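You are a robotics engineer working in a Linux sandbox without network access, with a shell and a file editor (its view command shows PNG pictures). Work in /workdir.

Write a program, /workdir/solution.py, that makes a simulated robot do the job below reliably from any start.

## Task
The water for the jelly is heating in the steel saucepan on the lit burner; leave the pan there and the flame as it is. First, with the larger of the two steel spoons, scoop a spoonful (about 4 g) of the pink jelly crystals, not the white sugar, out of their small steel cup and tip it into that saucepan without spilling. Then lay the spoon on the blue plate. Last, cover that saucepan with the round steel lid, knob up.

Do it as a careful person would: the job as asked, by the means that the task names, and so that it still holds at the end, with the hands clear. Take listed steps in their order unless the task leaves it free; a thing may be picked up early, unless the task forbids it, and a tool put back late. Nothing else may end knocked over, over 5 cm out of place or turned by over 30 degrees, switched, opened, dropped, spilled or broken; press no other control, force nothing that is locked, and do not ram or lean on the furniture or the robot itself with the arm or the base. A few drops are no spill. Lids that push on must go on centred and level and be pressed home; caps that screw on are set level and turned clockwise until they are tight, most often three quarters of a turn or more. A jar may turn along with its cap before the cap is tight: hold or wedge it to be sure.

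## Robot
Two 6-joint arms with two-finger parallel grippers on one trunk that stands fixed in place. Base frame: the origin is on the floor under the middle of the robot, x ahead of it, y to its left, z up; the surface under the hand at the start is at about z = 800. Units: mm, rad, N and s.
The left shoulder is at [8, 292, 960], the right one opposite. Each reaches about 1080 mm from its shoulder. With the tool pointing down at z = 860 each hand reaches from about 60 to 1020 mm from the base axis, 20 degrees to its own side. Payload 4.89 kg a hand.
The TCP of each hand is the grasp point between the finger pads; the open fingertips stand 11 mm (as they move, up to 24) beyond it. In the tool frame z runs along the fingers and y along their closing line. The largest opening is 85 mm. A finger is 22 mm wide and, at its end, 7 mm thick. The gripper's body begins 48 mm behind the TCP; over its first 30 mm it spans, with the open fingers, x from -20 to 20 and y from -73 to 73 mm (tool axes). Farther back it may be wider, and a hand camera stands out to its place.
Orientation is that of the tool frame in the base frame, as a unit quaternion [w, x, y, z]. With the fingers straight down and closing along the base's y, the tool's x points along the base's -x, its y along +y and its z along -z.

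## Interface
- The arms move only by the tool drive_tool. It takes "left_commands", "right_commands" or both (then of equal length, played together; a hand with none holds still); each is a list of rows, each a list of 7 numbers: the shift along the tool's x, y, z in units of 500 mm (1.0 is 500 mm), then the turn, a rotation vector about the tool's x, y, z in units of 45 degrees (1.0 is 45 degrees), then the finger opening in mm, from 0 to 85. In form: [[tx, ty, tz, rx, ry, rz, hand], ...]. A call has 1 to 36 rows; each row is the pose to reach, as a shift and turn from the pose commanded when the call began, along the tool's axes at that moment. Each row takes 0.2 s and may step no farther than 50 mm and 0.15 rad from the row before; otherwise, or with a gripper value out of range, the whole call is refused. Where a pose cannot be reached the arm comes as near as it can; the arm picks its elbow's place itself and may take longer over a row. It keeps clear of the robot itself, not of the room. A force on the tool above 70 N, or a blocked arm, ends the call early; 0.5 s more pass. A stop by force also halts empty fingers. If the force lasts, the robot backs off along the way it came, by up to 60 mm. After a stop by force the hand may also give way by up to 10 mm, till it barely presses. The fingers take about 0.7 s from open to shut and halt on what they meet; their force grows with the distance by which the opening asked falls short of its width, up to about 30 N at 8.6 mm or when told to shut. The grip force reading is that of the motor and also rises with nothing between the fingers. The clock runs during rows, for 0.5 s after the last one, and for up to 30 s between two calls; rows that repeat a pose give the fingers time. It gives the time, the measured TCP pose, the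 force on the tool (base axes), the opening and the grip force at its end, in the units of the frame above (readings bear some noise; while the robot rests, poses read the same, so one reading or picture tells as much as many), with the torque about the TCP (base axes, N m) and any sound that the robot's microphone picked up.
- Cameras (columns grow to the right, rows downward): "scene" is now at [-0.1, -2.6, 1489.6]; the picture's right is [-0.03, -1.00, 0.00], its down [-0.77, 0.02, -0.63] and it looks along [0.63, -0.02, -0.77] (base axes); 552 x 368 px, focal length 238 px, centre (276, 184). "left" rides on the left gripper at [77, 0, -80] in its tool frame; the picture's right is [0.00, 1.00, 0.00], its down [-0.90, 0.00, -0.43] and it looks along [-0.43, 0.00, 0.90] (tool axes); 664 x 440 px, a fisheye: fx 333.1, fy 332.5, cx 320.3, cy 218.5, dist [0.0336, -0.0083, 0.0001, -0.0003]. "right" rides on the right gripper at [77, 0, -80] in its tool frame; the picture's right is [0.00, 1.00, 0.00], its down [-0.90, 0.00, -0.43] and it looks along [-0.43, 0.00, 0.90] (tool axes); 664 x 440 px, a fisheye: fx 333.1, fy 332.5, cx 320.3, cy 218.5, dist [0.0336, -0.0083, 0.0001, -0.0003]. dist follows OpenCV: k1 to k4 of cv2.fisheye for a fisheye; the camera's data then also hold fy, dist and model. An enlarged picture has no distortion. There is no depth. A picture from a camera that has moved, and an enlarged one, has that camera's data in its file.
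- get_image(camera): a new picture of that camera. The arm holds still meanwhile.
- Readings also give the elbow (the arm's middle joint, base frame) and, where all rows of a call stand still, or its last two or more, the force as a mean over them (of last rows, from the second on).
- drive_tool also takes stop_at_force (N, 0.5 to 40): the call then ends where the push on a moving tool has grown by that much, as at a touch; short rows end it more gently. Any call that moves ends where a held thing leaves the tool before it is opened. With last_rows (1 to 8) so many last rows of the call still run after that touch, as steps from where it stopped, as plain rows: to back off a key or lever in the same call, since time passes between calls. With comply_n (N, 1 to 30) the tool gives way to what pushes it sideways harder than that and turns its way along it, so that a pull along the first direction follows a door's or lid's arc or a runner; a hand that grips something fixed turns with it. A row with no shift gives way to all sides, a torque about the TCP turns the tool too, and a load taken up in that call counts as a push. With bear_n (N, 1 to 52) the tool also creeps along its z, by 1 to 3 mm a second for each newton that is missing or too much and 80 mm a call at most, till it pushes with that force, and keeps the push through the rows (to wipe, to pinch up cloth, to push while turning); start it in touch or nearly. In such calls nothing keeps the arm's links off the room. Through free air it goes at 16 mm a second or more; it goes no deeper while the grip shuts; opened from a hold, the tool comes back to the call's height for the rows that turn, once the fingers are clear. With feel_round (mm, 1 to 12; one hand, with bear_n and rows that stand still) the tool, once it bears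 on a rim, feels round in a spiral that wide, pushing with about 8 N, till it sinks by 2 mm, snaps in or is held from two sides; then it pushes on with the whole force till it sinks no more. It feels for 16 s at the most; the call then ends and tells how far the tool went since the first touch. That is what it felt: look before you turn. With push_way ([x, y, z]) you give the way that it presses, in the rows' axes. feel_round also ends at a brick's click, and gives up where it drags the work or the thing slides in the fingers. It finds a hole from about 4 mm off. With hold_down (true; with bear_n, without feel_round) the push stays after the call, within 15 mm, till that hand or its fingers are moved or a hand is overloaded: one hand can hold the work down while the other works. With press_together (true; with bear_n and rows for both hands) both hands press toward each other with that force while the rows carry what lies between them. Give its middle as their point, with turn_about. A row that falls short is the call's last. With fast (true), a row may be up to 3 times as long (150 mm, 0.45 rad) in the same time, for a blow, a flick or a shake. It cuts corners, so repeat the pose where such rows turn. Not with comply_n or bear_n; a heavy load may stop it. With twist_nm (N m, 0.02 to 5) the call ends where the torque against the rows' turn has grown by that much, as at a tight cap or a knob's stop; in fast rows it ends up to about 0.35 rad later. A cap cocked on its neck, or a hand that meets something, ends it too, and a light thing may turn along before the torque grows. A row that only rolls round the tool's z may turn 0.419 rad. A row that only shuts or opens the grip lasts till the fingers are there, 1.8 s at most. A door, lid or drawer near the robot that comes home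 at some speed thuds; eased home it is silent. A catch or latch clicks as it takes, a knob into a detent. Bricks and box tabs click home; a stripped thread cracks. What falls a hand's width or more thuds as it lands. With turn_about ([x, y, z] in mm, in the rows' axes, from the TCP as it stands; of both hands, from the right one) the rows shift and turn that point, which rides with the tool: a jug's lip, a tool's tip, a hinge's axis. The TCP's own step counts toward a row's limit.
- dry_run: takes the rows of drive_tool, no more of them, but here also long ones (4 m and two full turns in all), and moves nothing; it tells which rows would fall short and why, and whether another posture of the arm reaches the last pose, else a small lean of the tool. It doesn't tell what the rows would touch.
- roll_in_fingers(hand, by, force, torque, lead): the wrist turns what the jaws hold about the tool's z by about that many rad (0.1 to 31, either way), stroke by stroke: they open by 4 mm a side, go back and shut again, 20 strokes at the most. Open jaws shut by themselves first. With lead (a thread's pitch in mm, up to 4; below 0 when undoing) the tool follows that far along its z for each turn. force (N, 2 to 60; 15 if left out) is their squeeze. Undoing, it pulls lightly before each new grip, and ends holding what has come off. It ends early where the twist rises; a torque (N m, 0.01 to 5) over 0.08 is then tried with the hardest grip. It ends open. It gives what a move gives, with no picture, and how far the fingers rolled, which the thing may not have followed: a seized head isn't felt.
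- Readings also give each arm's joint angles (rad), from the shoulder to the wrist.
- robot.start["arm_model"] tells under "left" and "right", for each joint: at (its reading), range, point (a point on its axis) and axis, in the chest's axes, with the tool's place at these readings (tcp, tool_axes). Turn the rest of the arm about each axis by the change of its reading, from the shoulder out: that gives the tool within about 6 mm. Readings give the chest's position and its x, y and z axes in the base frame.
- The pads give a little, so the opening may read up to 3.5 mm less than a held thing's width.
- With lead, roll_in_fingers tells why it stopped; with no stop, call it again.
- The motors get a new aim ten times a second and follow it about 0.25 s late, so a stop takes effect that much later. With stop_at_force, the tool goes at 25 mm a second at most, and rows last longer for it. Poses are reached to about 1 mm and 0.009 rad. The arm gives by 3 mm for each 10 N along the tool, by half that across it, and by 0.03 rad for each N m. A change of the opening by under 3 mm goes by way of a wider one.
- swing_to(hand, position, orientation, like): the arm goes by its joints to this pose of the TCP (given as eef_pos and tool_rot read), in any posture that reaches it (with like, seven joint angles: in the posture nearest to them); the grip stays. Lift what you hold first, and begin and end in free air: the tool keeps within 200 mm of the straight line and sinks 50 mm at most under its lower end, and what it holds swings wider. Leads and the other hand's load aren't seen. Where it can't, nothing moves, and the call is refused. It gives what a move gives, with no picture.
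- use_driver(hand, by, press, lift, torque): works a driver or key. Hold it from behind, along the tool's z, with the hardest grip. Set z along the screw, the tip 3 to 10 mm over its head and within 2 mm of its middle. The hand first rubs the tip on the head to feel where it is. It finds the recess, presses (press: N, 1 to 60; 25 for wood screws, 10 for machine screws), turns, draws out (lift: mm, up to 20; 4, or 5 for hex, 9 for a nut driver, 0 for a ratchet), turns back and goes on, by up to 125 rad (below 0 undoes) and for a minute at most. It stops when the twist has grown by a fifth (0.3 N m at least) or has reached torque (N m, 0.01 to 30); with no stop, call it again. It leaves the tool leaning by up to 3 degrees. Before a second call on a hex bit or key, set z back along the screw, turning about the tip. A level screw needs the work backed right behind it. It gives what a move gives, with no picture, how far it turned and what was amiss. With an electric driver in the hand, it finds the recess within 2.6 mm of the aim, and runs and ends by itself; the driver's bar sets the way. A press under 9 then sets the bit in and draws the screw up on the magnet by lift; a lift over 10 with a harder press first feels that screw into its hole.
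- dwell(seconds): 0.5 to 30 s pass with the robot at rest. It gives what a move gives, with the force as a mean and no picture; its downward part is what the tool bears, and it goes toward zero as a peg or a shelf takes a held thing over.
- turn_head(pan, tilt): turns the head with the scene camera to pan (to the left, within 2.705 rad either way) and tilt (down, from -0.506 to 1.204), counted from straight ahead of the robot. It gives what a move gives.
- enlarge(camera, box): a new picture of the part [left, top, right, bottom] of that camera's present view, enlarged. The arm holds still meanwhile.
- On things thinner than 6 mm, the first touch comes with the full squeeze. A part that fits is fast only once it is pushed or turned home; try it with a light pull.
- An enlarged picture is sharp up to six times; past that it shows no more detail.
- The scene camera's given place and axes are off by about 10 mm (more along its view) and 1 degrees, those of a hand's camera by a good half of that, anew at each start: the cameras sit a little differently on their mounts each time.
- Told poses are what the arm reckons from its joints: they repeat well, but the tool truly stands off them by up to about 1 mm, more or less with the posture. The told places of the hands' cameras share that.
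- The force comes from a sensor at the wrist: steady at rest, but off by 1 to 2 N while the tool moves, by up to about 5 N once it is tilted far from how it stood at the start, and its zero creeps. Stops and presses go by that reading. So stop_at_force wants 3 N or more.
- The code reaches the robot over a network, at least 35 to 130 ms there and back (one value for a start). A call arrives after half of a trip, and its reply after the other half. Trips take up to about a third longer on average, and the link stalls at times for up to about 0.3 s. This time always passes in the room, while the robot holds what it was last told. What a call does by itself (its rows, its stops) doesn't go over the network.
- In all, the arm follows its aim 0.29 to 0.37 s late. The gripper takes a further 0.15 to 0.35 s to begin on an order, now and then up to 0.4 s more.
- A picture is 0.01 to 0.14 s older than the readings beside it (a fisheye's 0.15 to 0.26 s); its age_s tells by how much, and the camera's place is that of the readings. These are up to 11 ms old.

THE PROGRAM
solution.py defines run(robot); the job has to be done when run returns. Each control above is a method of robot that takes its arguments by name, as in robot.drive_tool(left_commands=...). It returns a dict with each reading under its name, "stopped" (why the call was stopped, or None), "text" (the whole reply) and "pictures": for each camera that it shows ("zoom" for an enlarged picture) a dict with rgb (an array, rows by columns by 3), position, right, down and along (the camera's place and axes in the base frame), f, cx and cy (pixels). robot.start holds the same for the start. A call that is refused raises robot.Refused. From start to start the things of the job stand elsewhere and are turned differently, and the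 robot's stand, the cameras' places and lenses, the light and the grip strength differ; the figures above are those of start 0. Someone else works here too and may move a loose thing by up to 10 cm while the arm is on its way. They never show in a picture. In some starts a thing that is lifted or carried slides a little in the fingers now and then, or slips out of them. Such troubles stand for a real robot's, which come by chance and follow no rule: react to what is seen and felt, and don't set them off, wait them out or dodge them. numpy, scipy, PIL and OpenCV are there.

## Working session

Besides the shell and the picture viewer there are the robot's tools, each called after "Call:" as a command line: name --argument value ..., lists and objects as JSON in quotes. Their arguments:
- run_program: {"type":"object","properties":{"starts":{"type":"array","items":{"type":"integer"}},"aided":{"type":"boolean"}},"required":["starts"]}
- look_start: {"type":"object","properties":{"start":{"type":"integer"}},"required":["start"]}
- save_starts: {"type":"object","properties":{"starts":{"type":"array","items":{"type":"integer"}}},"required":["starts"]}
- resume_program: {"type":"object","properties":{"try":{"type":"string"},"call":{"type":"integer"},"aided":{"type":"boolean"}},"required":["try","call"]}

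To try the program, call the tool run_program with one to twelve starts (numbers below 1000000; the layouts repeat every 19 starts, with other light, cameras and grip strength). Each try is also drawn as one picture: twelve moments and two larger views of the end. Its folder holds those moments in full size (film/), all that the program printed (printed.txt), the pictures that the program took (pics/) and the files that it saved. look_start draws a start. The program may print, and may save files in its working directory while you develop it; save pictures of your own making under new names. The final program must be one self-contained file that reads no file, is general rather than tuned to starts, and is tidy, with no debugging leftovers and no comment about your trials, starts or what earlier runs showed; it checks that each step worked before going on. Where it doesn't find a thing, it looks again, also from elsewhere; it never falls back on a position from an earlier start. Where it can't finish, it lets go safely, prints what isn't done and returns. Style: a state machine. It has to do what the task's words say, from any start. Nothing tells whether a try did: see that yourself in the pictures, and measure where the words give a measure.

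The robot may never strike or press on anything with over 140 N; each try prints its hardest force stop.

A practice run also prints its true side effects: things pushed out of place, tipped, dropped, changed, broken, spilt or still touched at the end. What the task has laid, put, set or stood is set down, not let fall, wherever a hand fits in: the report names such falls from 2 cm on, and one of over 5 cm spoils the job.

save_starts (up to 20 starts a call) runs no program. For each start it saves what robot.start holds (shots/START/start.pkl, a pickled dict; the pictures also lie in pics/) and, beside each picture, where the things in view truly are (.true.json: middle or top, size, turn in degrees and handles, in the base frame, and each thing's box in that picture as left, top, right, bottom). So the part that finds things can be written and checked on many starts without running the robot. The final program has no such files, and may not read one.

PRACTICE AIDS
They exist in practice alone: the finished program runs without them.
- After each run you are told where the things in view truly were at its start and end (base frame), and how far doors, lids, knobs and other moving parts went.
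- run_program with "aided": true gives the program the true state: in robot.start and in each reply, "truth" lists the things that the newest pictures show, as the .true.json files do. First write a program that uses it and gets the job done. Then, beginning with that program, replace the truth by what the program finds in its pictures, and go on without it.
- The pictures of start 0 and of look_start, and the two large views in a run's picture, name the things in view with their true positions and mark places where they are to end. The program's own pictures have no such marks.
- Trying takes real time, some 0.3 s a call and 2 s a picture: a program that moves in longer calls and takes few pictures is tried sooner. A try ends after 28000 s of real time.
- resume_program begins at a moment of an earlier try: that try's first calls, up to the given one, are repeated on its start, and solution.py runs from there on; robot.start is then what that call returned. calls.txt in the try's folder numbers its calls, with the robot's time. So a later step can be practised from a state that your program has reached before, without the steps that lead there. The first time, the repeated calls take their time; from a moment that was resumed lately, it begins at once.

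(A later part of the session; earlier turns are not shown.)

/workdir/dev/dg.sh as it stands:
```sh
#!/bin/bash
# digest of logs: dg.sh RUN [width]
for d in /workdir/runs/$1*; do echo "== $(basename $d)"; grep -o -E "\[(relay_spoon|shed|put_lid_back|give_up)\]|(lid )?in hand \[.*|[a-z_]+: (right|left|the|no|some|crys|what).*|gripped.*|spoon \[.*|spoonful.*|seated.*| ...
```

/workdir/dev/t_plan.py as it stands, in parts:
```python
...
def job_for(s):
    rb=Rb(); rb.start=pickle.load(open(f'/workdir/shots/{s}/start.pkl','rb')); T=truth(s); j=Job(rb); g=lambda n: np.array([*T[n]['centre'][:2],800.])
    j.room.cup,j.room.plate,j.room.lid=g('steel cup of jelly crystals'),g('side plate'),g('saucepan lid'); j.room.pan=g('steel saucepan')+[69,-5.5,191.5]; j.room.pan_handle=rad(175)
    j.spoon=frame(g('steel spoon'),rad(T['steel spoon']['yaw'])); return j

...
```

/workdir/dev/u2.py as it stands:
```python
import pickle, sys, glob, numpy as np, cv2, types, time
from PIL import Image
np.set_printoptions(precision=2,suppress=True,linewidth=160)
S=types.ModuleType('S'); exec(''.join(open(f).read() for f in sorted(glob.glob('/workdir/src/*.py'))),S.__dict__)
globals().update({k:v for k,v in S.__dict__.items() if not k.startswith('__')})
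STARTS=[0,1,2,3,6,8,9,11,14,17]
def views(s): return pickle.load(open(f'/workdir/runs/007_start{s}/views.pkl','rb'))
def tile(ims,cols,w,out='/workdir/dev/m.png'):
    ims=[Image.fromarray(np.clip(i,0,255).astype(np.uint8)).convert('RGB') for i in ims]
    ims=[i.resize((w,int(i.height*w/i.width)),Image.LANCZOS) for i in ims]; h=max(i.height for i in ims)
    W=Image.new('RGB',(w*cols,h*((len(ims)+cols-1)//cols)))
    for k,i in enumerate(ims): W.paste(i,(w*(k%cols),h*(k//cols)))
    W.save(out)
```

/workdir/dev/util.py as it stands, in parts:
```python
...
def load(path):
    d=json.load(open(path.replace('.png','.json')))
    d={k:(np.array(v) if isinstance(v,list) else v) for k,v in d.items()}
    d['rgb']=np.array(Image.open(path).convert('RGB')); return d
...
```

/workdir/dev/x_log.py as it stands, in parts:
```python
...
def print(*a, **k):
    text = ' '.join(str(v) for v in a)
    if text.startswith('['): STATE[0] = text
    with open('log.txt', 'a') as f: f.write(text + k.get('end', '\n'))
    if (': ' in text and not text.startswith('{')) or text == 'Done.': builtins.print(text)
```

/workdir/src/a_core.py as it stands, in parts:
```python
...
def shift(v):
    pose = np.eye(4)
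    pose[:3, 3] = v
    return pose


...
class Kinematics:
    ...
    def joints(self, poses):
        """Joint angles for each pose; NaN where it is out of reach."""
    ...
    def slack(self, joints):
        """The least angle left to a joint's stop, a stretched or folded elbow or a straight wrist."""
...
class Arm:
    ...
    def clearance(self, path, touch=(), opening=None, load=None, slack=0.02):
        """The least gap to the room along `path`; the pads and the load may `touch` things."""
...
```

Call:
run_program --starts '[84,85,86,87,88,89,96,101]'

```text
start 84: the program ran to its end; ended at 401 s after 192 calls; force stops 0; side effects: none; picture: runs/023_start84/film.png
truly, at the start (base frame, mm): steel spoon middle [428.0, 12.0, 809.0], turned 79.0 degrees; steel cup of jelly crystals middle [452.0, 285.0, 821.0], turned 143.0 degrees; steel saucepan middle [797.0, 56.0, 970.0], turned 175.0 degrees; side plate middle [549.0, -230.0, 810.0], turned 85.0 degrees; saucepan lid middle [448.0, 552.0, 816.0], turned -70.0 degrees; left burner knob middle [679.0, 53.0, 856.0], turned to 90.0 degrees (shut 0.0, open 140.0)
truly, at the end (base frame, mm): steel spoon middle [550.0, -237.0, 822.0], turned 81.0 degrees; steel cup of jelly crystals middle [452.0, 285.0, 821.0], turned 144.0 degrees; steel saucepan middle [797.0, 56.0, 970.0], turned 175.0 degrees; side plate middle [549.0, -230.0, 810.0], turned 85.0 degrees; saucepan lid middle [865.0, 51.0, 1006.0], turned 37.0 degrees
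truly, parts that move: left burner knob turns from 0 (shut) to 140 (open) degrees: 90 at the start, 90 to 90 on the way, 90 at the end; right burner knob turns from 0 (shut) to 140 (open) degrees: 0 at the start, 0 to 0 on the way, 0 at the end; right crockery cupboard door turns from 0 (shut) to 108 (open) degrees: 0 at the start, 0 to 0 on the way, 0 at the end
cover: left arm: the arm fell short
survey: the lid is not to be seen
survey: the lid is not to be seen
survey: the lid is not to be seen
survey: the lid is not to be seen
survey: the lid is not to be seen
survey: the lid is not to be seen
Not done: cover the pan

start 85: the program ran to its end; ended at 218 s after 98 calls; force stops 0; side effects: none; picture: runs/023_start85/film.png
truly, at the start (base frame, mm): steel spoon middle [391.0, -94.0, 809.0], turned 5.0 degrees; steel cup of jelly crystals middle [512.0, 36.0, 821.0], turned 162.0 degrees; steel saucepan middle [747.0, -44.0, 970.0], turned 175.0 degrees; side plate middle [405.0, -250.0, 810.0], turned -4.0 degrees; saucepan lid middle [425.0, 241.0, 816.0], turned -127.0 degrees
truly, at the end (base frame, mm): steel spoon middle [406.0, -251.0, 822.0], turned 119.0 degrees; steel cup of jelly crystals middle [512.0, 36.0, 821.0], turned 162.0 degrees; steel saucepan middle [747.0, -44.0, 970.0], turned 175.0 degrees; side plate middle [405.0, -250.0, 810.0], turned -4.0 degrees; saucepan lid middle [814.0, -48.0, 1006.0], turned 13.0 degrees
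truly, parts that move: left burner knob turns from 0 (shut) to 140 (open) degrees: 90 at the start, 90 to 90 on the way, 90 at the end; right burner knob turns from 0 (shut) to 140 (open) degrees: 0 at the start, 0 to 0 on the way, 0 at the end; right crockery cupboard door turns from 0 (shut) to 108 (open) degrees: 0 at the start, 0 to 0 on the way, 0 at the end
Done.

start 86: the program ran to its end; ended at 215 s after 98 calls; force stops 0; side effects: none; picture: runs/023_start86/film.png
truly, at the start (base frame, mm): steel spoon middle [518.0, -132.0, 809.0], turned -16.0 degrees; steel cup of jelly crystals middle [438.0, 93.0, 821.0], turned 96.0 degrees; steel saucepan middle [747.0, -44.0, 970.0], turned 175.0 degrees; side plate middle [446.0, -329.0, 810.0], turned -122.0 degrees; saucepan lid middle [474.0, 298.0, 816.0], turned 39.0 degrees; round cake mould middle [695.0, 265.0, 829.0], turned -90.0 degrees; right burner knob middle [629.0, -402.0, 856.0], turned to 0.0 degrees (shut 0.0, open 140.0); left burner knob middle [629.0, -47.0, 856.0], turned to 90.0 degrees (shut 0.0, open 140.0)
truly, at the end (base frame, mm): steel spoon middle [446.0, -330.0, 822.0], turned 100.0 degrees; steel cup of jelly crystals middle [438.0, 93.0, 821.0], turned 96.0 degrees; steel saucepan middle [747.0, -44.0, 970.0], turned 175.0 degrees; side plate middle [446.0, -329.0, 810.0], turned -122.0 degrees; saucepan lid middle [815.0, -48.0, 1006.0], turned 169.0 degrees
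truly, parts that move: right burner knob turns from 0 (shut) to 140 (open) degrees: 0 at the start, 0 to 0 on the way, 0 at the end; left burner knob turns from 0 (shut) to 140 (open) degrees: 90 at the start, 90 to 90 on the way, 90 at the end; right crockery cupboard door turns from 0 (shut) to 108 (open) degrees: 0 at the start, 0 to 0 on the way, 0 at the end
Done.

start 87: the program ran to its end; ended at 342 s after 168 calls; force stops 0; side effects: none; picture: runs/023_start87/film.png
truly, at the start (base frame, mm): steel spoon middle [449.0, 41.0, 809.0], turned 173.0 degrees; steel cup of jelly crystals middle [399.0, 165.0, 821.0], turned -55.0 degrees; steel saucepan middle [747.0, 56.0, 970.0], turned 175.0 degrees; side plate middle [462.0, -169.0, 810.0], turned -76.0 degrees; saucepan lid middle [446.0, 372.0, 816.0], turned 107.0 degrees
truly, at the end (base frame, mm): steel spoon middle [462.0, -169.0, 822.0], turned 100.0 degrees; steel cup of jelly crystals middle [399.0, 165.0, 821.0], turned -55.0 degrees; steel saucepan middle [747.0, 56.0, 970.0], turned 175.0 degrees; side plate middle [462.0, -169.0, 810.0], turned -76.0 degrees; saucepan lid middle [814.0, 52.0, 1006.0], turned -122.0 degrees
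truly, parts that move: left burner knob turns from 0 (shut) to 140 (open) degrees: 90 at the start, 90 to 90 on the way, 90 at the end; right burner knob turns from 0 (shut) to 140 (open) degrees: 0 at the start, 0 to 0 on the way, 0 at the end; right crockery cupboard door turns from 0 (shut) to 108 (open) degrees: 0 at the start, 0 to 0 on the way, 0 at the end
take_spoon: the spoon is not where it was
cover: what was held has slipped out
take_lid: what was held has slipped out
Done.

start 88: the program ran to its end; ended at 254 s after 117 calls; force stops 0; side effects: none; picture: runs/023_start88/film.png
truly, at the start (base frame, mm): steel spoon middle [551.0, -94.0, 809.0], turned 11.0 degrees; steel cup of jelly crystals middle [527.0, 66.0, 821.0], turned -42.0 degrees; steel saucepan middle [797.0, 6.0, 970.0], turned 175.0 degrees; side plate middle [528.0, -285.0, 810.0], turned -84.0 degrees; saucepan lid middle [440.0, 254.0, 816.0], turned 166.0 degrees; right burner knob middle [679.0, -352.0, 856.0], turned to 0.0 degrees (shut 0.0, open 140.0); left burner knob middle [679.0, 3.0, 856.0], turned to 90.0 degrees (shut 0.0, open 140.0); round cake mould middle [745.0, 315.0, 829.0], turned -90.0 degrees
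truly, at the end (base frame, mm): steel spoon middle [530.0, -285.0, 822.0], turned 91.0 degrees; steel cup of jelly crystals middle [527.0, 66.0, 821.0], turned -42.0 degrees; steel saucepan middle [797.0, 6.0, 970.0], turned 175.0 degrees; side plate middle [528.0, -285.0, 810.0], turned -84.0 degrees; saucepan lid middle [865.0, 1.0, 1006.0], turned -54.0 degrees
truly, parts that move: right burner knob turns from 0 (shut) to 140 (open) degrees: 0 at the start, 0 to 0 on the way, 0 at the end; left burner knob turns from 0 (shut) to 140 (open) degrees: 90 at the start, 90 to 90 on the way, 90 at the end; right crockery cupboard door turns from 0 (shut) to 108 (open) degrees: 0 at the start, 0 to 0 on the way, 0 at the end
relay_spoon: right arm: no clear way
Done.

start 89: the program ran to its end; ended at 234 s after 107 calls; force stops 0; side effects: none; picture: runs/023_start89/film.png
truly, at the start (base frame, mm): steel spoon middle [570.0, 35.0, 809.0], turned 151.0 degrees; steel cup of jelly crystals middle [564.0, 180.0, 821.0], turned 135.0 degrees; steel saucepan middle [797.0, 56.0, 970.0], turned 175.0 degrees; side plate middle [484.0, -191.0, 810.0], turned 151.0 degrees; saucepan lid middle [497.0, 369.0, 816.0], turned 136.0 degrees
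truly, at the end (base frame, mm): steel spoon middle [486.0, -191.0, 823.0], turned 101.0 degrees; steel cup of jelly crystals middle [564.0, 180.0, 821.0], turned 135.0 degrees; steel saucepan middle [797.0, 56.0, 970.0], turned 175.0 degrees; side plate middle [484.0, -191.0, 810.0], turned 151.0 degrees; saucepan lid middle [865.0, 51.0, 1006.0], turned -104.0 degrees
truly, parts that move: left burner knob turns from 0 (shut) to 140 (open) degrees: 90 at the start, 90 to 90 on the way, 90 at the end; right burner knob turns from 0 (shut) to 140 (open) degrees: 0 at the start, 0 to 0 on the way, 0 at the end; right crockery cupboard door turns from 0 (shut) to 108 (open) degrees: 0 at the start, 0 to 0 on the way, 0 at the end
Done.

start 96: the program ran to its end; ended at 444 s after 183 calls; force stops 0; side effects: none; picture: runs/023_start96/film.png
truly, at the start (base frame, mm): steel spoon middle [601.0, -66.0, 809.0], turned 26.0 degrees; steel cup of jelly crystals middle [649.0, 79.0, 821.0], turned 169.0 degrees; steel saucepan middle [847.0, 6.0, 970.0], turned 175.0 degrees; side plate middle [575.0, -282.0, 810.0], turned 145.0 degrees; saucepan lid middle [528.0, 299.0, 816.0], turned -44.0 degrees
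truly, at the end (base frame, mm): steel spoon middle [894.0, 11.0, 970.0], turned -11.0 degrees; steel cup of jelly crystals middle [649.0, 79.0, 821.0], turned 169.0 degrees; steel saucepan middle [847.0, 6.0, 970.0], turned 175.0 degrees; side plate middle [575.0, -282.0, 810.0], turned 145.0 degrees; saucepan lid middle [528.0, 299.0, 816.0], turned -44.0 degrees
truly, parts that move: left burner knob turns from 0 (shut) to 140 (open) degrees: 90 at the start, 90 to 90 on the way, 90 at the end; right burner knob turns from 0 (shut) to 140 (open) degrees: 0 at the start, 0 to 0 on the way, 0 at the end; right crockery cupboard door turns from 0 (shut) to 108 (open) degrees: 0 at the start, 0 to 0 on the way, 0 at the end
take_spoon: what was held has slipped out
go_to_cup: what was held has slipped out
pour: what was held has slipped out
take_spoon: the spoon is not where it was
take_spoon: the spoon is not where it was
take_spoon: the spoon is not where it was
take_spoon: the spoon is not where it was
take_spoon: the spoon is not where it was
Not done: tip the crystals into the pan; lay the spoon on the plate; cover the pan

start 101: the program ran to its end; ended at 307 s after 133 calls; force stops 0; side effects: none; picture: runs/023_start101/film.png
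truly, at the start (base frame, mm): steel spoon middle [636.0, 19.0, 809.0], turned -3.0 degrees; steel cup of jelly crystals middle [462.0, 103.0, 821.0], turned -129.0 degrees; steel saucepan middle [847.0, 6.0, 970.0], turned 175.0 degrees; side plate middle [619.0, -133.0, 810.0], turned 94.0 degrees; saucepan lid middle [515.0, 364.0, 816.0], turned 91.0 degrees; right burner knob middle [729.0, -352.0, 856.0], turned to 0.0 degrees (shut 0.0, open 140.0); left burner knob middle [729.0, 3.0, 856.0], turned to 90.0 degrees (shut 0.0, open 140.0)
truly, at the end (base frame, mm): steel spoon middle [619.0, -133.0, 822.0], turned 71.0 degrees; steel cup of jelly crystals middle [462.0, 103.0, 821.0], turned -129.0 degrees; steel saucepan middle [847.0, 6.0, 970.0], turned 175.0 degrees; side plate middle [619.0, -133.0, 810.0], turned 94.0 degrees; saucepan lid middle [914.0, 2.0, 1006.0], turned -179.0 degrees
truly, parts that move: right burner knob turns from 0 (shut) to 140 (open) degrees: 0 at the start, 0 to 0 on the way, 0 at the end; left burner knob turns from 0 (shut) to 140 (open) degrees: 90 at the start, 90 to 90 on the way, 90 at the end; right crockery cupboard door turns from 0 (shut) to 108 (open) degrees: 0 at the start, 0 to 0 on the way, 0 at the end
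take_spoon: the spoon is not where it was
Done.
```

```bash
cd /workdir && dev/dg.sh 023 1800
```

```text
== 023_start101
S(637,19,-2)|S(640,19,-3)|S(632,24,-2)|take_spoon: the spoon is not where it was|S(561,32,-3)|S(565,35,-4)|G(40 True 7.3)|H-1[-15 0 -2]7.3|[relay_spoon]|S(565,36,-5)|S(568,37,-5)|S(567,37,-5)|G(40 True 7.3)|H-0[-4 -1 1]7.3|H-0[2 -1 -0]7.3|H-1[-2 -2 0]7.3|[shed]|H0[-2 -1 -0]7.3|= 5.31 0.0 47.5|[shed]|H-0[-2 -1 -0]7.3|= 4.34 0.0 49.1|H-0[-4 -1 -0]7.3|= 4.22 0.0 49.1|H0[-2 0 -1]7.3|= 0.0 0.0 49.1|H-0[-0 -0 -1]7.3|S(619,-132,70)|G(-80 30.8)|LH [0.8 1.5 1.3] [-0.8 -0.4 0] 1.0 30.8|LH [1.1 0.3 0.2] [-0 -0.3 0.1] 0.93 30.8|LH [1.1 0.4 -0.2] [-0 -0.3 0.1] 0.83 30.8|lid down True [-0.4 0.1 -1.6] [-0.4 -0.1 -0.1]|seated [0.3 -0.3 -2] [0.3 -0.3 0] 0.89
== 023_start84
S(429,11,79)|S(429,13,78)|G(40 True 7.3)|H-0[1 2 -1]7.3|H-0[-1 3 -0]7.3|H-2[3 7 -1]7.3|[shed]|H-4[1 6 -1]6.8|= 4.14 0.0 47.5|H-3[3 5 -1]6.8|= 3.96 0.0 47.5|H-3[3 5 -1]6.8|= 0.0 0.0 47.5|H-4[1 5 -1]6.8|S(550,-238,80)|G(-70 31.3)|LH [-0.6 0.7 0] [-0.8 -1.2 -0] 1.0 31.3|LH [-1.7 -0.2 -1.2] [-10.3 -5.6 0] 0.93 30.0|LH [-1.4 -0.1 -1.6] [-10.3 -5.9 0] 0.85 30.0|lid down True [0.5 0.2 -1.2] [-1.5 0 -0.5]|cover: left arm: the arm fell short|survey: the lid is not to be seen|[give_up]
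== 023_start85
S(390,-94,5)|S(392,-94,5)|S(392,-93,4)|G(40 True 6.5)|H0[-2 -1 0]6.5|H0[-8 -2 2]6.5|H0[-1 -1 1]6.5|[shed]|H1[-7 -1 1]6.5|= 5.38 0.0 47.5|[shed]|H2[-1 -1 1]6.5|= 4.28 0.0 49.2|H1[-2 -1 1]6.5|= 3.92 0.0 49.2|H1[-2 -1 1]6.5|= 0.0 0.0 49.2|H2[-1 -1 0]6.5|S(405,-251,119)|G(-110 31.2)|LH [0.3 -0.8 0.1] [0.4 -0.8 -0] 1.0 31.2|LH [-0.1 0.3 0.5] [0.4 0.1 -0] 0.93 31.2|LH [-0.6 0.4 0.5] [0.4 -0.3 -0] 0.87 31.2|lid down True [-0.2 -0.1 -1.8] [1.1 -1.1 -1.5]|seated [1.3 0 -2] [0.3 0 0] 0.89
== 023_start86
S(517,-132,-16)|S(518,-133,-16)|S(519,-133,-16)|G(40 True 7.1)|H-0[2 -1 -1]7.1|H-0[3 -1 0]7.1|H-1[1 -1 0]7.1|[shed]|H-0[-0 -1 1]7.1|= 5.23 0.0 47.5|[shed]|H-0[-0 -1 1]7.1|= 4.18 0.0 49.0|H-0[-3 -1 1]7.1|= 3.96 0.0 49.0|H-0[1 -1 0]7.1|= 0.0 0.0 49.0|H-0[-0 -1 0]7.1|S(444,-330,100)|G(-100 31.3)|LH [0.4 -0 0.4] [0 -0 0] 1.0 31.3|LH [-0.9 0.4 0.8] [0.4 -0 0] 0.92 31.3|LH [-0.5 0.4 0.1] [0.4 0.1 0] 0.83 31.3|lid down True [-0 -0.1 -1.4] [3.1 -1 -1.8]|seated [0.8 0.7 -2] [0.3 -0 -0] 0.89
== 023_start87
S(447,40,173)|S(447,40,172)|S(447,40,173)|G(25 True 7.0)|H-0[-2 -0 -0]7.0|[relay_spoon]|S(447,38,153)|S(447,50,150)|take_spoon: the spoon is not where it was|S(542,59,151)|S(542,61,151)|G(-5 True 7.0)|H0[-1 -0 0]7.0|[relay_spoon]|S(492,34,151)|S(491,35,151)|S(491,36,151)|G(40 True 7.0)|H-0[2 -1 1]7.0|H-1[4 -1 1]7.0|[shed]|H-2[-2 -1 0]7.0|= 4.68 0.0 47.5|[shed]|H-3[-1 0 0]7.0|= 3.75 0.0 48.3|H-3[-1 0 0]7.0|= 3.4 0.0 48.3|H-2[0 1 0]7.0|= 0.0 0.0 48.3|H-3[0 1 0]7.0|S(461,-170,100)|G(-100 30.7)|LH [0.4 -0.4 0.4] [-0.4 0.9 0] 1.0 30.7|cover: SLIP|G(-90 31.1)|take_lid: SLIP|G(-90 30.7)|LH [0.9 -0.4 -0.4] [-0.8 0.4 -0] 0.99 30.7|LH [-0.8 -0.1 -1.9] [-3.6 -2.1 0] 0.95 30.7|LH [-1.2 -0 -1.9] [-3.6 -2.1 0] 0.9 30.7|lid down True [-0.5 -0.2 -1.9] [3.2 -0.3 1.9]|seated [0.3 0.3 -2] [0.2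 0.9 0] 0.93
== 023_start88
S(552,-94,11)|S(555,-94,11)|G(40 True 7.3)|H-1[8 -1 -1]7.3|[relay_spoon]|S(554,-97,12)|S(558,-97,12)|S(556,-98,12)|G(40 True 7.3)|H-0[9 -1 -1]7.3|[relay_spoon]|relay_spoon: no clear way|H-1[2 -1 -1]7.3|H-2[1 -1 -0]7.3|[shed]|H-2[1 -0 -1]7.3|= 5.12 0.0 47.5|[shed]|H-2[3 0 -1]7.3|= 4.32 0.0 48.8|H-2[4 -0 -0]7.3|= 4.37 0.0 48.8|H-1[3 -0 -1]7.3|= 0.0 0.0 48.8|H-2[2 -1 -0]7.3|S(530,-286,90)|G(-110 31.1)|LH [0.8 -0 1.6] [-0 0.9 -0] 1.0 31.1|LH [-0.4 -0.8 -0.4] [-0.4 -0.4 0] 0.94 31.1|LH [-0.2 -0.7 -0.3] [-0.4 0.1 0] 0.78 31.1|lid down True [0.3 0.2 -2.2] [0.6 0.5 0.1]|seated [0.3 -0 -2] [-0.6 -0.6 0] 0.85
== 023_start89
S(570,35,151)|S(569,35,151)|S(569,35,150)|G(40 True 6.4)|H-0[1 0 -0]6.4|H0[2 -1 -0]6.4|H-0[5 -1 -1]6.4|[shed]|H0[5 -1 -1]6.4|= 4.87 0.0 47.5|[shed]|H1[5 -0 -1]6.4|= 4.96 0.0 48.5|[shed]|H1[6 -0 -1]6.4|= 2.57 0.0 49.7|H0[1 -0 -1]6.4|[shed]|H1[2 -0 -1]6.4|= 3.55 1.0 48.0|H1[3 -0 -1]6.4|= 3.59 1.0 48.0|H1[3 -0 -1]6.4|= 0.0 1.0 48.0|H0[5 -0 -1]6.4|S(486,-191,101)|G(-80 30.7)|LH [0 0.7 1.2] [-0.4 0 -0] 1.0 30.7|LH [-0.4 -0 0.8] [-0.4 -0.4 0] 0.94 30.7|LH [-0 0 0.8] [-0.4 0.4 -0] 0.86 30.7|lid down True [-0.3 0.2 -0.3] [0.4 -0.2 1.9]|seated [1.1 -1.1 -2] [-0.3 -0.3 -0] 0.87
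== 023_start96
S(599,-66,26)|S(600,-66,26)|G(25 False 7.2)|[relay_spoon]|S(599,-65,5)|S(600,-64,5)|G(40 True 7.2)|H-0[-9 -0 -0]7.2|[relay_spoon]|S(599,-62,5)|S(600,-61,5)|G(40 True 7.2)|take_spoon: SLIP|S(587,-67,1)|S(591,-63,3)|S(592,-64,4)|G(40 True 7.6)|H1[4 -1 2]7.6|go_to_cup: SLIP|S(563,-65,3)|S(564,-64,3)|S(563,-64,3)|G(40 True 7.2)|H-0[-2 2 0]7.2|H-0[-2 4 0]7.2|H-0[-5 5 1]7.2|[shed]|H-11[-10 11 2]6.1|= 2.86 0.0 47.5|H-11[-5 12 2]6.1|[shed]|H-11[-5 11 2]6.1|= 5.77 1.0 46.1|[shed]|H-13[-8 16 3]5.7|= 4.16 1.0 48.1|H-14[-5 16 2]5.7|= 3.97 1.0 48.1|pour: SLIP|S(799,-133,-105)|take_spoon: the spoon is not where it was|S(616,-575,179)|take_spoon: the spoon is not where it was|S(798,-136,-104)|take_spoon: the spoon is not where it was|S(671,-583,-174)|take_spoon: the spoon is not where it was|S(655,-577,-177)|take_spoon: the spoon is not where it was|[give_up]
```

View /workdir/runs/023_start96/film.png

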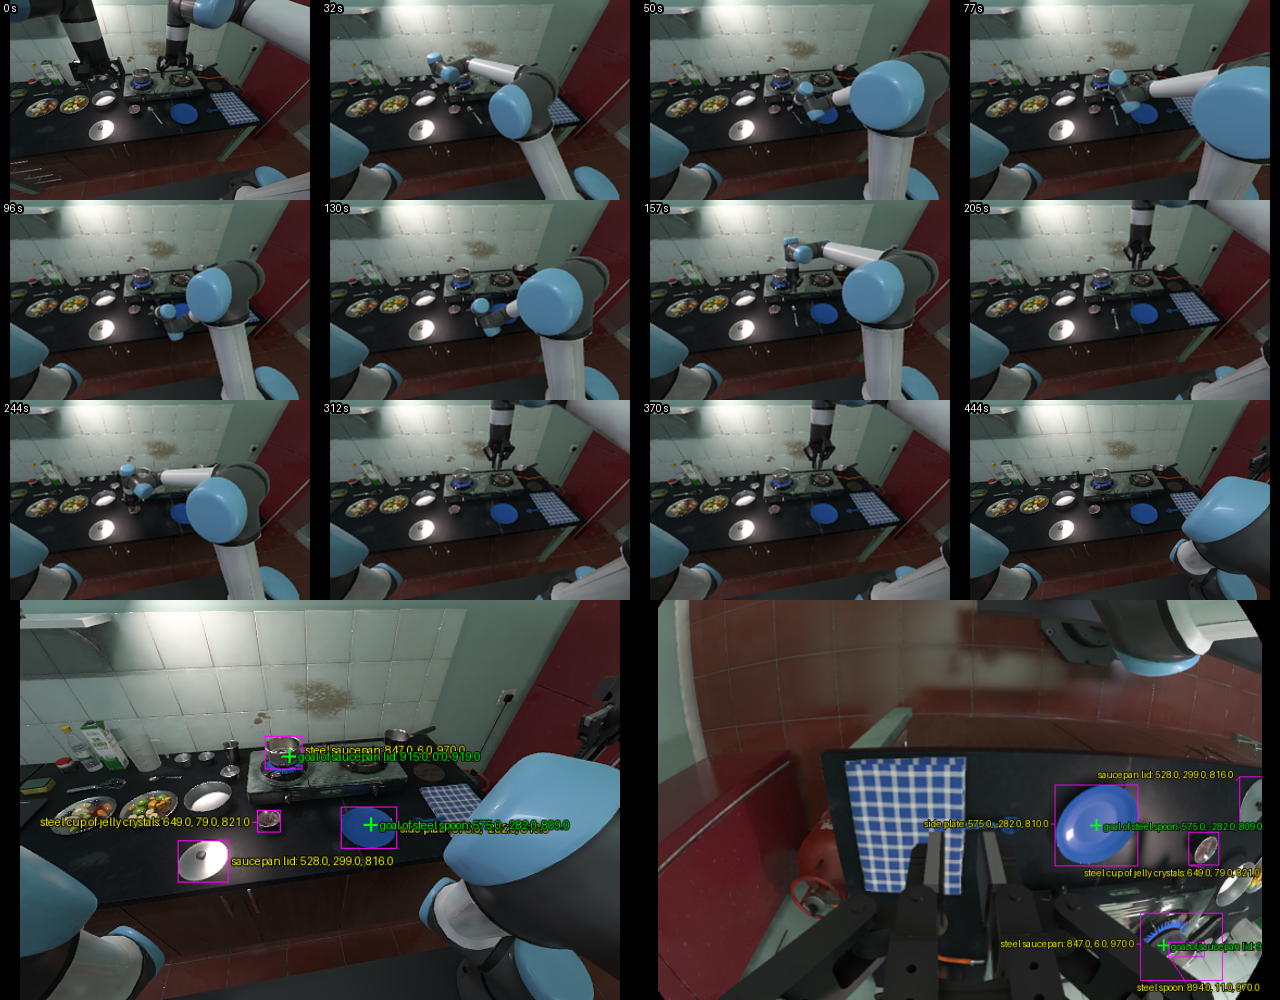

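```bash
cd /workdir && cat runs/023_start96/log.txt | cut -c1-260 | head -70; grep -n "" runs/023_start96/calls.txt | sed -n 60,125p | cut -c1-200
```

```text
[survey] {'cup': (0.72, array([648.,  80.])), 'plate': (0.75, array([ 574., -276.])), 'lid': (0.83, array([528., 294.])), 'spoon': (0.78, array([602., -64.]))}
[find_pan] pan 0.61 [910.    6.  991.5]
[resume] [calibrate_right] view 1.0 view 1.0 view 1.0 view 1.0 calibrated [647.4  78.8 841.5] [-5.8  1.6 -9.5] 0.23
measure pan 1.0 [9.140e+02 8.000e-01 9.915e+02] [ 4.  -5.2  0. ] 0.4
[take_spoon] lying roll -1.0 0.95 0.95 spoon [599.7 -66.4 800. ] 26.1 0.95
lying roll -20.0 0.96 1.0 spoon [600.  -66.3 800. ] 26.1 0.96
aside -0.18
lying roll 8.0 1.0 1.0 spoon [600.1 -66.5 800. ] 26.1 1.0
aside -0.62
reached [-0.04  0.5   0.57]
gripped 25.0 False 7.2 [ 0.3  0.3 -0.1]
[relay_spoon] set down True [0.3 0.2 0.2] [-0.2  0.4  1.3]
[take_spoon] lying roll -1.0 0.96 0.94 spoon [599.9 -65.6 800. ] 5.8 0.96
lying roll -1.0 0.89 0.88 spoon [600.3 -64.3 800. ] 5.6 0.89
aside -1.09
lying roll -3.0 0.88 0.88 spoon [600.3 -64.3 800. ] 5.6 0.88
aside -0.34
reached [-0.29  1.02  0.35]
gripped 40.0 True 7.2 [0.  0.6 0. ]
in hand [-0.3  0.1  0.3] [-9. -0. -0.] 0.94 7.2
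[relay_spoon] set down True [ 0.1 -0.   0.7] [0.4 0.9 0.4]
[take_spoon] lying roll 3.0 0.94 0.94 spoon [599.6 -62.4 800. ] 5.6 0.94
lying roll 1.0 0.93 0.92 spoon [600.  -61.4 800. ] 5.6 0.93
aside 0.24
lying roll -1.0 0.87 0.87 spoon [600.3 -61.8 800. ] 5.6 0.87
aside 0.39
reached [ 0.7   0.61 -0.13]
gripped 40.0 True 7.2 [0.1 0.8 0. ]
take_spoon: what was held has slipped out
[recover] [survey] {'cup': (0.73, array([648.,  80.])), 'plate': (0.72, array([ 572., -284.])), 'lid': (0.82, array([530., 298.])), 'spoon': (0.78, array([596., -68.]))}
[resume] [take_spoon] lying roll -1.0 0.83 0.82 spoon [587.  -67.7 800. ] 1.4 0.83
lying roll 15.0 0.66 0.89 spoon [591.8 -63.4 800. ] 3.6 0.89
aside -2.45
lying roll 13.0 0.63 0.87 spoon [592.  -64.1 800. ] 4.0 0.87
aside 0.58
reached [0.09 0.58 0.01]
gripped 40.0 True 7.6 [-0.1  0.6 -0.1]
in hand [ 1.2  0.1 -2.4] [ 4. -1.  2.] 0.94 7.6
[resume] [go_to_cup] go_to_cup: what was held has slipped out
[recover] [survey] {'cup': (0.76, array([648.,  78.])), 'plate': (0.72, array([ 572., -284.])), 'lid': (0.82, array([530., 298.])), 'spoon': (0.84, array([568., -68.]))}
[resume] [take_spoon] lying roll -1.0 0.95 0.96 spoon [563.7 -65.8 800. ] 3.1 0.95
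lying roll -4.0 0.92 0.94 spoon [564.2 -64.7 800. ] 3.1 0.92
aside 0.45
lying roll -2.0 0.91 0.91 spoon [563.9 -64.5 800. ] 3.1 0.91
aside -0.01
reached [ 0.14  0.14 -0.09]
gripped 40.0 True 7.2 [-0.1  0.7 -0.4]
in hand [-0.6  0.2 -1.8] [-2.  2.  0.] 0.89 7.2
[resume] [go_to_cup] measure cup 0.82 [646.7  78.8 841.5] [-1.3  0.8  0. ] 0.16
in hand [-0.9  0.2 -3.5] [-2.  4.  0.] 0.89 7.2
[scoop] measure cup 0.85 [647.2  78.5 841.5] [ 0.5 -0.3  0. ] 0.05
in hand [-0.9  0.1 -3.8] [-5.  5.  1.] 0.89 7.2
[shed] [weigh] in hand [-11.   -1.2 -12.6] [-10.  11.   2.] 0.76 6.1
spoonful 2.86 0.0 47.5
[scoop] measure cup 0.89 [647.4  78.5 841.5] [ 0.2 -0.   0. ] 0.06
in hand [-11.5  -0.7  -9.2] [-5. 12.  2.] 0.76 6.1
[shed] [weigh] in hand [-11.3  -0.8  -9.6] [-5. 11.  2.] 0.77 6.1
spoonful 5.77 1.0 46.1
[shed] [weigh] in hand [-13.7  -1.  -11.2] [-8. 16.  3.] 0.74 5.7
spoonful 4.16 1.0 48.1
[pour] measure pan 0.78 [912.6   2.3 991.5] [-1.4  1.5  0. ] 0.62
in hand [-14.7  -1.   -9.4] [-5. 16.  2.] 0.84 5.7
spoonful 3.97 1.0 48.1
pour: what was held has slipped out
[recover] [survey] {'cup': (0.74, array([648.,  78.])), 'plate': (0.72, array([ 572., -284.])), 'lid': (0.82, array([530., 298.])), 'spoon': (0.57, array([ 824., -114.]))}
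[resume] [take_spoon] lying roll -25.0 0.5 0.51 spoon [ 799.5 -133.   800. ] -105.1 0.5
take_spoon: the spoon is not where it was
[recover] [survey] {'cup': (0.72, array([648.,  78.])), 'plate': (0.72, array([ 572., -284.])), 'lid': (0.85, array([530., 300.])), 'spoon': (0.58, array([ 594., -570.]))}
[resume] [take_spoon] lying roll 0.0 0.48 0.48 spoon [ 616.4 -575.4  800. ] 179.5 0.48
take_spoon: the spoon is not where it was
60:60 124.5 s drive_tool
61:61 126.2 s drive_tool
62:62 128.7 s drive_tool
63:63 129.8 s dwell
64:64 131.5 s drive_tool
65:65 136.8 s drive_tool
66:66 138.7 s drive_tool
67:67 138.8 s get_image
68:68 146.6 s drive_tool
69:69 146.6 s get_image
70:70 154.0 s drive_tool
71:71 156.7 s drive_tool
72:72 156.8 s enlarge
73:73 163.7 s drive_tool
74:74 166.0 s drive_tool
75:75 166.1 s enlarge
76:76 167.9 s drive_tool
77:77 171.4 s drive_tool
78:78 171.5 s enlarge
79:79 173.2 s drive_tool
80:80 174.7 s drive_tool
81:81 176.8 s drive_tool
82:82 176.9 s enlarge
83:83 178.7 s drive_tool
84:84 180.7 s drive_tool
85:85 181.8 s dwell
86:86 183.5 s drive_tool
87:87 188.8 s drive_tool
88:88 190.5 s drive_tool
89:89 190.5 s get_image
90:90 197.6 s drive_tool
91:91 197.7 s get_image
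92:92 204.8 s drive_tool
93:93 207.5 s drive_tool
94:94 207.6 s enlarge
95:95 214.4 s drive_tool
96:96 216.3 s drive_tool
97:97 216.4 s enlarge
98:98 218.3 s drive_tool
99:99 221.8 s drive_tool
100:100 221.8 s enlarge
101:101 223.7 s drive_tool
102:102 225.4 s drive_tool
103:103 227.5 s drive_tool
104:104 227.5 s enlarge
105:105 229.4 s drive_tool
106:106 232.1 s drive_tool
107:107 232.2 s enlarge
108:108 232.2 s enlarge
109:109 236.0 s drive_tool
110:110 236.1 s enlarge
111:111 236.2 s enlarge
112:112 244.1 s drive_tool
113:113 246.0 s drive_tool
114:114 250.8 s drive_tool
115:115 250.9 s enlarge
116:116 254.7 s drive_tool
117:117 254.8 s enlarge
118:118 254.9 s enlarge
119:119 262.7 s drive_tool
120:120 264.4 s drive_tool
121:121 269.3 s drive_tool
122:122 269.4 s enlarge
123:123 272.0 s drive_tool
124:124 275.5 s drive_tool
125:125 280.4 s drive_tool
```

```bash
cd /workdir && grep -n -A6 "take_lid\]" runs/023_start84/log.txt | cut -c1-250 | head -30; ls runs/023_start84; sed -n 85,110p runs/023_start84/calls.txt; grep -h "in hand" runs/023_start{84,87,88}/log.txt | grep -v lid | sed 's/.*in hand//' | paste -sd' ' | tr -s ' '
```

```text
31:[take_lid] measure lid 0.8 [447.7 550.8 804.7] [-0.8 -0.4  0. ] 0.33
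32-gripped -70.0 31.3 [-0.5  2.5 -2.1]
33-lid in hand [-0.6  0.7  0. ] [-0.8 -1.2 -0. ] 1.0 31.3
34-[cover] cover 2.0 40.0
35-lid in hand [-1.7 -0.2 -1.2] [-10.3  -5.6   0. ] 0.93 30.0
36-lid in hand [-1.4 -0.1 -1.6] [-10.3  -5.9   0. ] 0.85 30.0
37-lid down True [ 0.5  0.2 -1.2] [-1.5  0.  -0.5]
calls.txt
film
film.png
kept.pkl
log.txt
pics
printed.txt
solution.py
85 184.9 s drive_tool
86 187.3 s drive_tool
87 188.9 s drive_tool
88 190.5 s drive_tool
89 191.6 s dwell
90 195.5 s drive_tool
91 195.6 s get_image
92 201.2 s drive_tool
93 201.3 s get_image
94 204.2 s drive_tool
95 206.5 s drive_tool
96 206.6 s get_image
97 211.5 s drive_tool
98 214.4 s drive_tool
99 214.5 s get_image
100 217.4 s drive_tool
101 219.8 s drive_tool
102 220.0 s get_image
103 222.6 s drive_tool
104 226.6 s drive_tool
105 226.7 s get_image
106 228.0 s dwell
107 231.8 s drive_tool
108 232.0 s get_image
109 234.7 s drive_tool
110 234.9 s get_image
 [-0.4 -0.1 -0.9] [ 1. 2. -1.] 0.89 7.3 [-0.4 -0.1 -0.9] [-1. 3. -0.] 0.82 7.3 [-2.4 -0.1 -0.1] [ 3. 7. -1.] 0.85 7.3 [-4.2 -0.1 0.4] [ 1. 6. -1.] 0.8 6.8 [-3.8 0.2 -1.1] [ 3. 5. -1.] 0.82 6.8 [-3.7 0.2 -0.8] [ 3. 5. -1.] 0.85 6.8 [-4.4 0.4 -1. ] [ 1. 5. -1.] 0.94 6.8 [-0.3 0. 0.6] [-2. -0. -0.] 0.9 7.0 [ 0.6 -0. 0.6] [-1. -0. 0.] 0.89 7.0 [-0.6 -0. -0.3] [ 2. -1. 1.] 0.91 7.0 [-1.2 -0.1 -1.2] [ 4. -1. 1.] 0.9 7.0 [-1.4 -0. -2. ] [ 4. -1. 1.] 0.83 7.0 [-2.9 -0.1 -4.1] [-2. -1. 0.] 0.77 7.0 [-3.2 -0.1 -2. ] [-1. 0. 0.] 0.8 7.0 [-3.2 -0.1 -2. ] [-1. 0. 0.] 0.9 7.0 [-2.9 -0.1 -1.1] [0. 1. 0.] 0.94 7.0 [-3.2 -0.1 -0.8] [0. 1. 0.] 0.89 7.0 [-1.8 0.1 0.8] [ 8. -1. -1.] 0.89 7.3 [-0.6 -0.1 2.1] [ 9. -1. -1.] 0.9 7.3 [-1.8 -0.2 1.1] [ 2. -1. -1.] 0.85 7.3 [-2.3 -0.2 0.3] [ 1. -1. -0.] 0.88 7.3 [-2. -0.3 2.3] [ 1. -0. -1.] 0.74 7.3 [-2. -0.3 2.6] [ 3. 0. -1.] 0.8 7.3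 [-2.1 -0.2 2. ] [ 4. -0. -0.] 0.9 7.3 [-1.8 -0.2 1.4] [ 3. -0. -1.] 0.78 7.3 [-2.4 -0.2 1.5] [ 2. -1. -0.] 0.93 7.3
```

```bash
cd /workdir && sed -n 1,40p runs/023_start88/log.txt | cut -c1-220; cat dev/t_plan.py
```

```text
[survey] {'cup': (0.74, array([534.,  66.])), 'plate': (0.7, array([ 530., -286.])), 'lid': (0.86, array([448., 252.])), 'spoon': (0.75, array([554., -94.]))}
[find_pan] pan 0.74 [866.    0.  991.5]
[resume] [calibrate_right] view 1.0 view 1.0 view 1.0 view 1.0 calibrated [528.4  65.2 841.5] [-1.1 -0.3  2.2] 0.36
measure pan 1.0 [ 8.669e+02 -2.000e-01  9.915e+02] [ 0.9 -0.2  0. ] 0.36
[take_spoon] lying roll -2.0 0.95 0.95 spoon [552.1 -94.9 800. ] 11.5 0.95
lying roll 0.0 0.88 0.88 spoon [555.1 -94.6 800. ] 11.2 0.88
aside 0.26
lying roll -3.0 0.77 0.82 spoon [555.4 -94.8 800. ] 11.5 0.77
aside 0.05
reached [-0.28  0.15  0.35]
gripped 40.0 True 7.3 [-4.2 -0.4  0.5]
in hand [-1.8  0.1  0.8] [ 8. -1. -1.] 0.89 7.3
[relay_spoon] set down True [0.6 0.  2.1] [-3.9 -0.1 -0.1]
[take_spoon] lying roll 0.0 0.96 0.96 spoon [554.7 -97.5 800. ] 12.4 0.96
lying roll 3.0 0.87 0.88 spoon [558.  -97.5 800. ] 12.4 0.87
aside -1.07
lying roll -5.0 0.77 0.81 spoon [556.6 -98.1 800. ] 12.7 0.77
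aside -0.0
reached [ 0.26 -0.35 -0.64]
gripped 40.0 True 7.3 [-3.5  0.   1.2]
in hand [-0.6 -0.1  2.1] [ 9. -1. -1.] 0.9 7.3
[relay_spoon] relay_spoon: right arm: no clear way
[recover] [survey] {'cup': (0.58, array([530.,  64.]))}
[resume] [go_to_cup] measure cup 0.8 [528.6  66.8 841.5] [-1.4  2.9  0. ] 0.29
in hand [-1.8 -0.2  1.1] [ 2. -1. -1.] 0.85 7.3
[scoop] measure cup 0.82 [528.2  65.2 841.5] [-0.4 -1.6  0. ] 0.26
in hand [-2.3 -0.2  0.3] [ 1. -1. -0.] 0.88 7.3
[shed] [weigh] in hand [-2.  -0.3  2.3] [ 1. -0. -1.] 0.74 7.3
spoonful 5.12 0.0 47.5
[shed] [weigh] in hand [-2.  -0.3  2.6] [ 3.  0. -1.] 0.8 7.3
spoonful 4.32 0.0 48.8
[pour] measure pan 0.91 [866.1   1.2 991.5] [-0.9  1.4  0. ] 0.42
in hand [-2.1 -0.2  2. ] [ 4. -0. -0.] 0.9 7.3
spoonful 4.37 0.0 48.8
in hand [-1.8 -0.2  1.4] [ 3. -0. -1.] 0.78 7.3
spoonful 0.0 0.0 48.8
[lay_spoon] measure plate 0.54 [ 530.1 -285.   819.5] [0.1 1.  0. ] 0.16
in hand [-2.4 -0.2  1.5] [ 2. -1. -0.] 0.93 7.3
set down True [ 0.5 -0.3  2.2] [-1.1 -1.9  0.6]
[check_spoon] measure plate 1.0 [ 529.  -286.1  819.5] [-1.1 -1.1  0. ] 0.25
from u2 import *
import json
class Rb: pass
def truth(s):
    T={}
    for c in ['scene','left','right']:
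        for t in json.load(open(f'/workdir/shots/{s}/pics/000_{c}.true.json'))['things']: T.setdefault(t['name'],t)
    return T
def job_for(s):
    rb=Rb(); rb.start=pickle.load(open(f'/workdir/shots/{s}/start.pkl','rb')); T=truth(s); j=Job(rb); g=lambda n: np.array([*T[n]['centre'][:2],800.])
    j.room.cup,j.room.plate,j.room.lid=g('steel cup of jelly crystals'),g('side plate'),g('saucepan lid'); j.room.pan=g('steel saucepan')+[69,-5.5,191.5]; j.room.pan_handle=rad(175)
    j.spoon=frame(g('steel spoon'),rad(T['steel spoon']['yaw'])); return j

def look_only(j,arm,target,distance):
    def travel(*goals,opening=None):
        for g in goals:
            if arm.route(g) is not None: arm.pose=g; return
        raise Trouble('look: no clear way')
    arm.travel=travel; j.look(arm,target,distance)
if __name__=='__main__':
  for s in range(19):
    j=job_for(s); a=j.right; a.pose=plumb(480,-160,1260); look_only(j,a,moved(j.spoon,PINCH),300)
    p=j.plan_pinch(j.spoon,spoon_grasp(),2.5)
    print(s,j.spoon[:2,3],round(np.degrees(yaw_of(j.spoon))),p and (round(p.merit,1),p.opening,np.linalg.norm((p.way_out[0]-p.way_out[-1])[:2,3]).round(),round(a.clearance(p.way_out[-1],opening=p.opening),1),a.route(p.way_out[-1],p.opening) is not None))
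```

```bash
cd /workdir/dev && cat > t_84.py <<'EOF'
from t_mc import *
K=pickle.load(open('/workdir/runs/023_start84/kept.pkl','rb'))
L=[k for k in K if k['tag']=='lid']
j=job_for(8); a=j.left; a.opening=46
tool=L[-1]['tool']; print(tool.round(2))
for h in (-17,0,20,45,60,90):
    q=a.model.joints(shift(h*Z)@tool); print(h,np.degrees(q).round(),round(a.model.slack(q),2), a.clearance(shift(h*Z)@tool,('pan',),slack=-1))
print(np.degrees(a.model.limits).round())
EOF
python3 t_84.py; cat ../runs/023_start84/printed.txt | head; ls ../runs/023_start84/pics | sed -n 38,60p
```

```text
[[   0.7     0.62    0.35  862.8 ]
 [   0.44   -0.76    0.47   46.1 ]
 [   0.56   -0.17   -0.81 1048.6 ]
 [   0.      0.      0.      1.  ]]
-17 [[  25.   60.   24.   92.  125. -121.]] 0.22 35.17637741051135
0 [[  25.   61.   20.   89.  125. -121.]] 0.15 52.17637741051158
20 [[  25.   63.   13.   84.  125. -121.]] 0.03 61.78059648017674
45 [[  25.   nan   nan   nan  125. -121.]] -1.0 nan
60 [[  25.   nan   nan   nan  125. -121.]] -1.0 nan
90 [[  25.   nan   nan   nan  125. -121.]] -1.0 nan
[[-170.  170.]
 [ -95.  112.]
 [   2.  164.]
 [ -66.  273.]
 [-170.  170.]
 [-175.  175.]]
cover: left arm: the arm fell short
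survey: the lid is not to be seen
survey: the lid is not to be seen
survey: the lid is not to be seen
survey: the lid is not to be seen
survey: the lid is not to be seen
survey: the lid is not to be seen
Not done: cover the pan
047_zoom.png
048_zoom.json
048_zoom.png
054_zoom.json
054_zoom.png
057_zoom.json
057_zoom.png
058_zoom.json
058_zoom.png
064_zoom.json
064_zoom.png
066_zoom.json
066_zoom.png
067_zoom.json
067_zoom.png
075_zoom.json
075_zoom.png
076_zoom.json
076_zoom.png
080_zoom.json
080_zoom.png
082_zoom.json
082_zoom.png
```

```bash
cd /workdir && grep -h -o "'spoon': ([0-9.]*" runs/0{1[5-9],2}*/log.txt | sed 's/.*(//' | sort -n | uniq -c | paste -sd' '; grep -h -o "'lid': ([0-9.]*" runs/0{1[5-9],2}*/log.txt | sed 's/.*(//' | sort -n | uniq -c | paste -sd' ';  grep -h -o "'cup': ([0-9.]*" runs/0{1[5-9],2}*/log.txt | sed 's/.*(//' | sort -n | uniq -c | paste -sd' '; grep -h -o "'plate': ([0-9.]*" runs/0{1[5-9],2}*/log.txt | sed 's/.*(//' | sort -n | uniq -c | paste -sd' '; grep -c "slipped out" runs/0*/log.txt | grep -v ":0"; grep -h -o "spoonful [0-9.]* 0.0 47.5" runs/023*/log.txt | paste -sd' '
```

```text
      1 0.56       2 0.57       2 0.58       1 0.61       1 0.67       1 0.71       1 0.72       1 0.74       2 0.75       2 0.76       1 0.77       4 0.78       1 0.79       2 0.8       3 0.81       5 0.82       3 0.83       6 0.84       6 0.85       5 0.86       1 0.87       1 0.88       1 0.91
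      5 0.36       1 0.37       2 0.77       1 0.78       2 0.79       2 0.8       2 0.81       9 0.82       2 0.83      13 0.84      24 0.85       4 0.86
      1 0.58       4 0.68       2 0.69       1 0.7       1 0.71       5 0.72      12 0.73       6 0.74       7 0.75       9 0.76      14 0.77       7 0.78       6 0.79       1 0.8       1 0.81       1 0.83
      2 0.58       4 0.59       2 0.61       4 0.64       3 0.65       2 0.66       4 0.67       2 0.69      10 0.7      10 0.71       8 0.72       5 0.73       1 0.74       8 0.75       2 0.76
runs/011_start21/log.txt:1
runs/011_start30/log.txt:2
runs/012_start44/log.txt:1
runs/019_start59/log.txt:2
runs/019_start67/log.txt:1
runs/019_start73/log.txt:2
runs/021_start77/log.txt:4
runs/022_start79/log.txt:1
runs/023_start87/log.txt:2
runs/023_start96/log.txt:3
spoonful 5.31 0.0 47.5 spoonful 4.14 0.0 47.5 spoonful 3.96 0.0 47.5 spoonful 0.0 0.0 47.5 spoonful 5.38 0.0 47.5 spoonful 5.23 0.0 47.5 spoonful 4.68 0.0 47.5 spoonful 5.12 0.0 47.5 spoonful 4.87 0.0 47.5 spoonful 2.86 0.0 47.5
```

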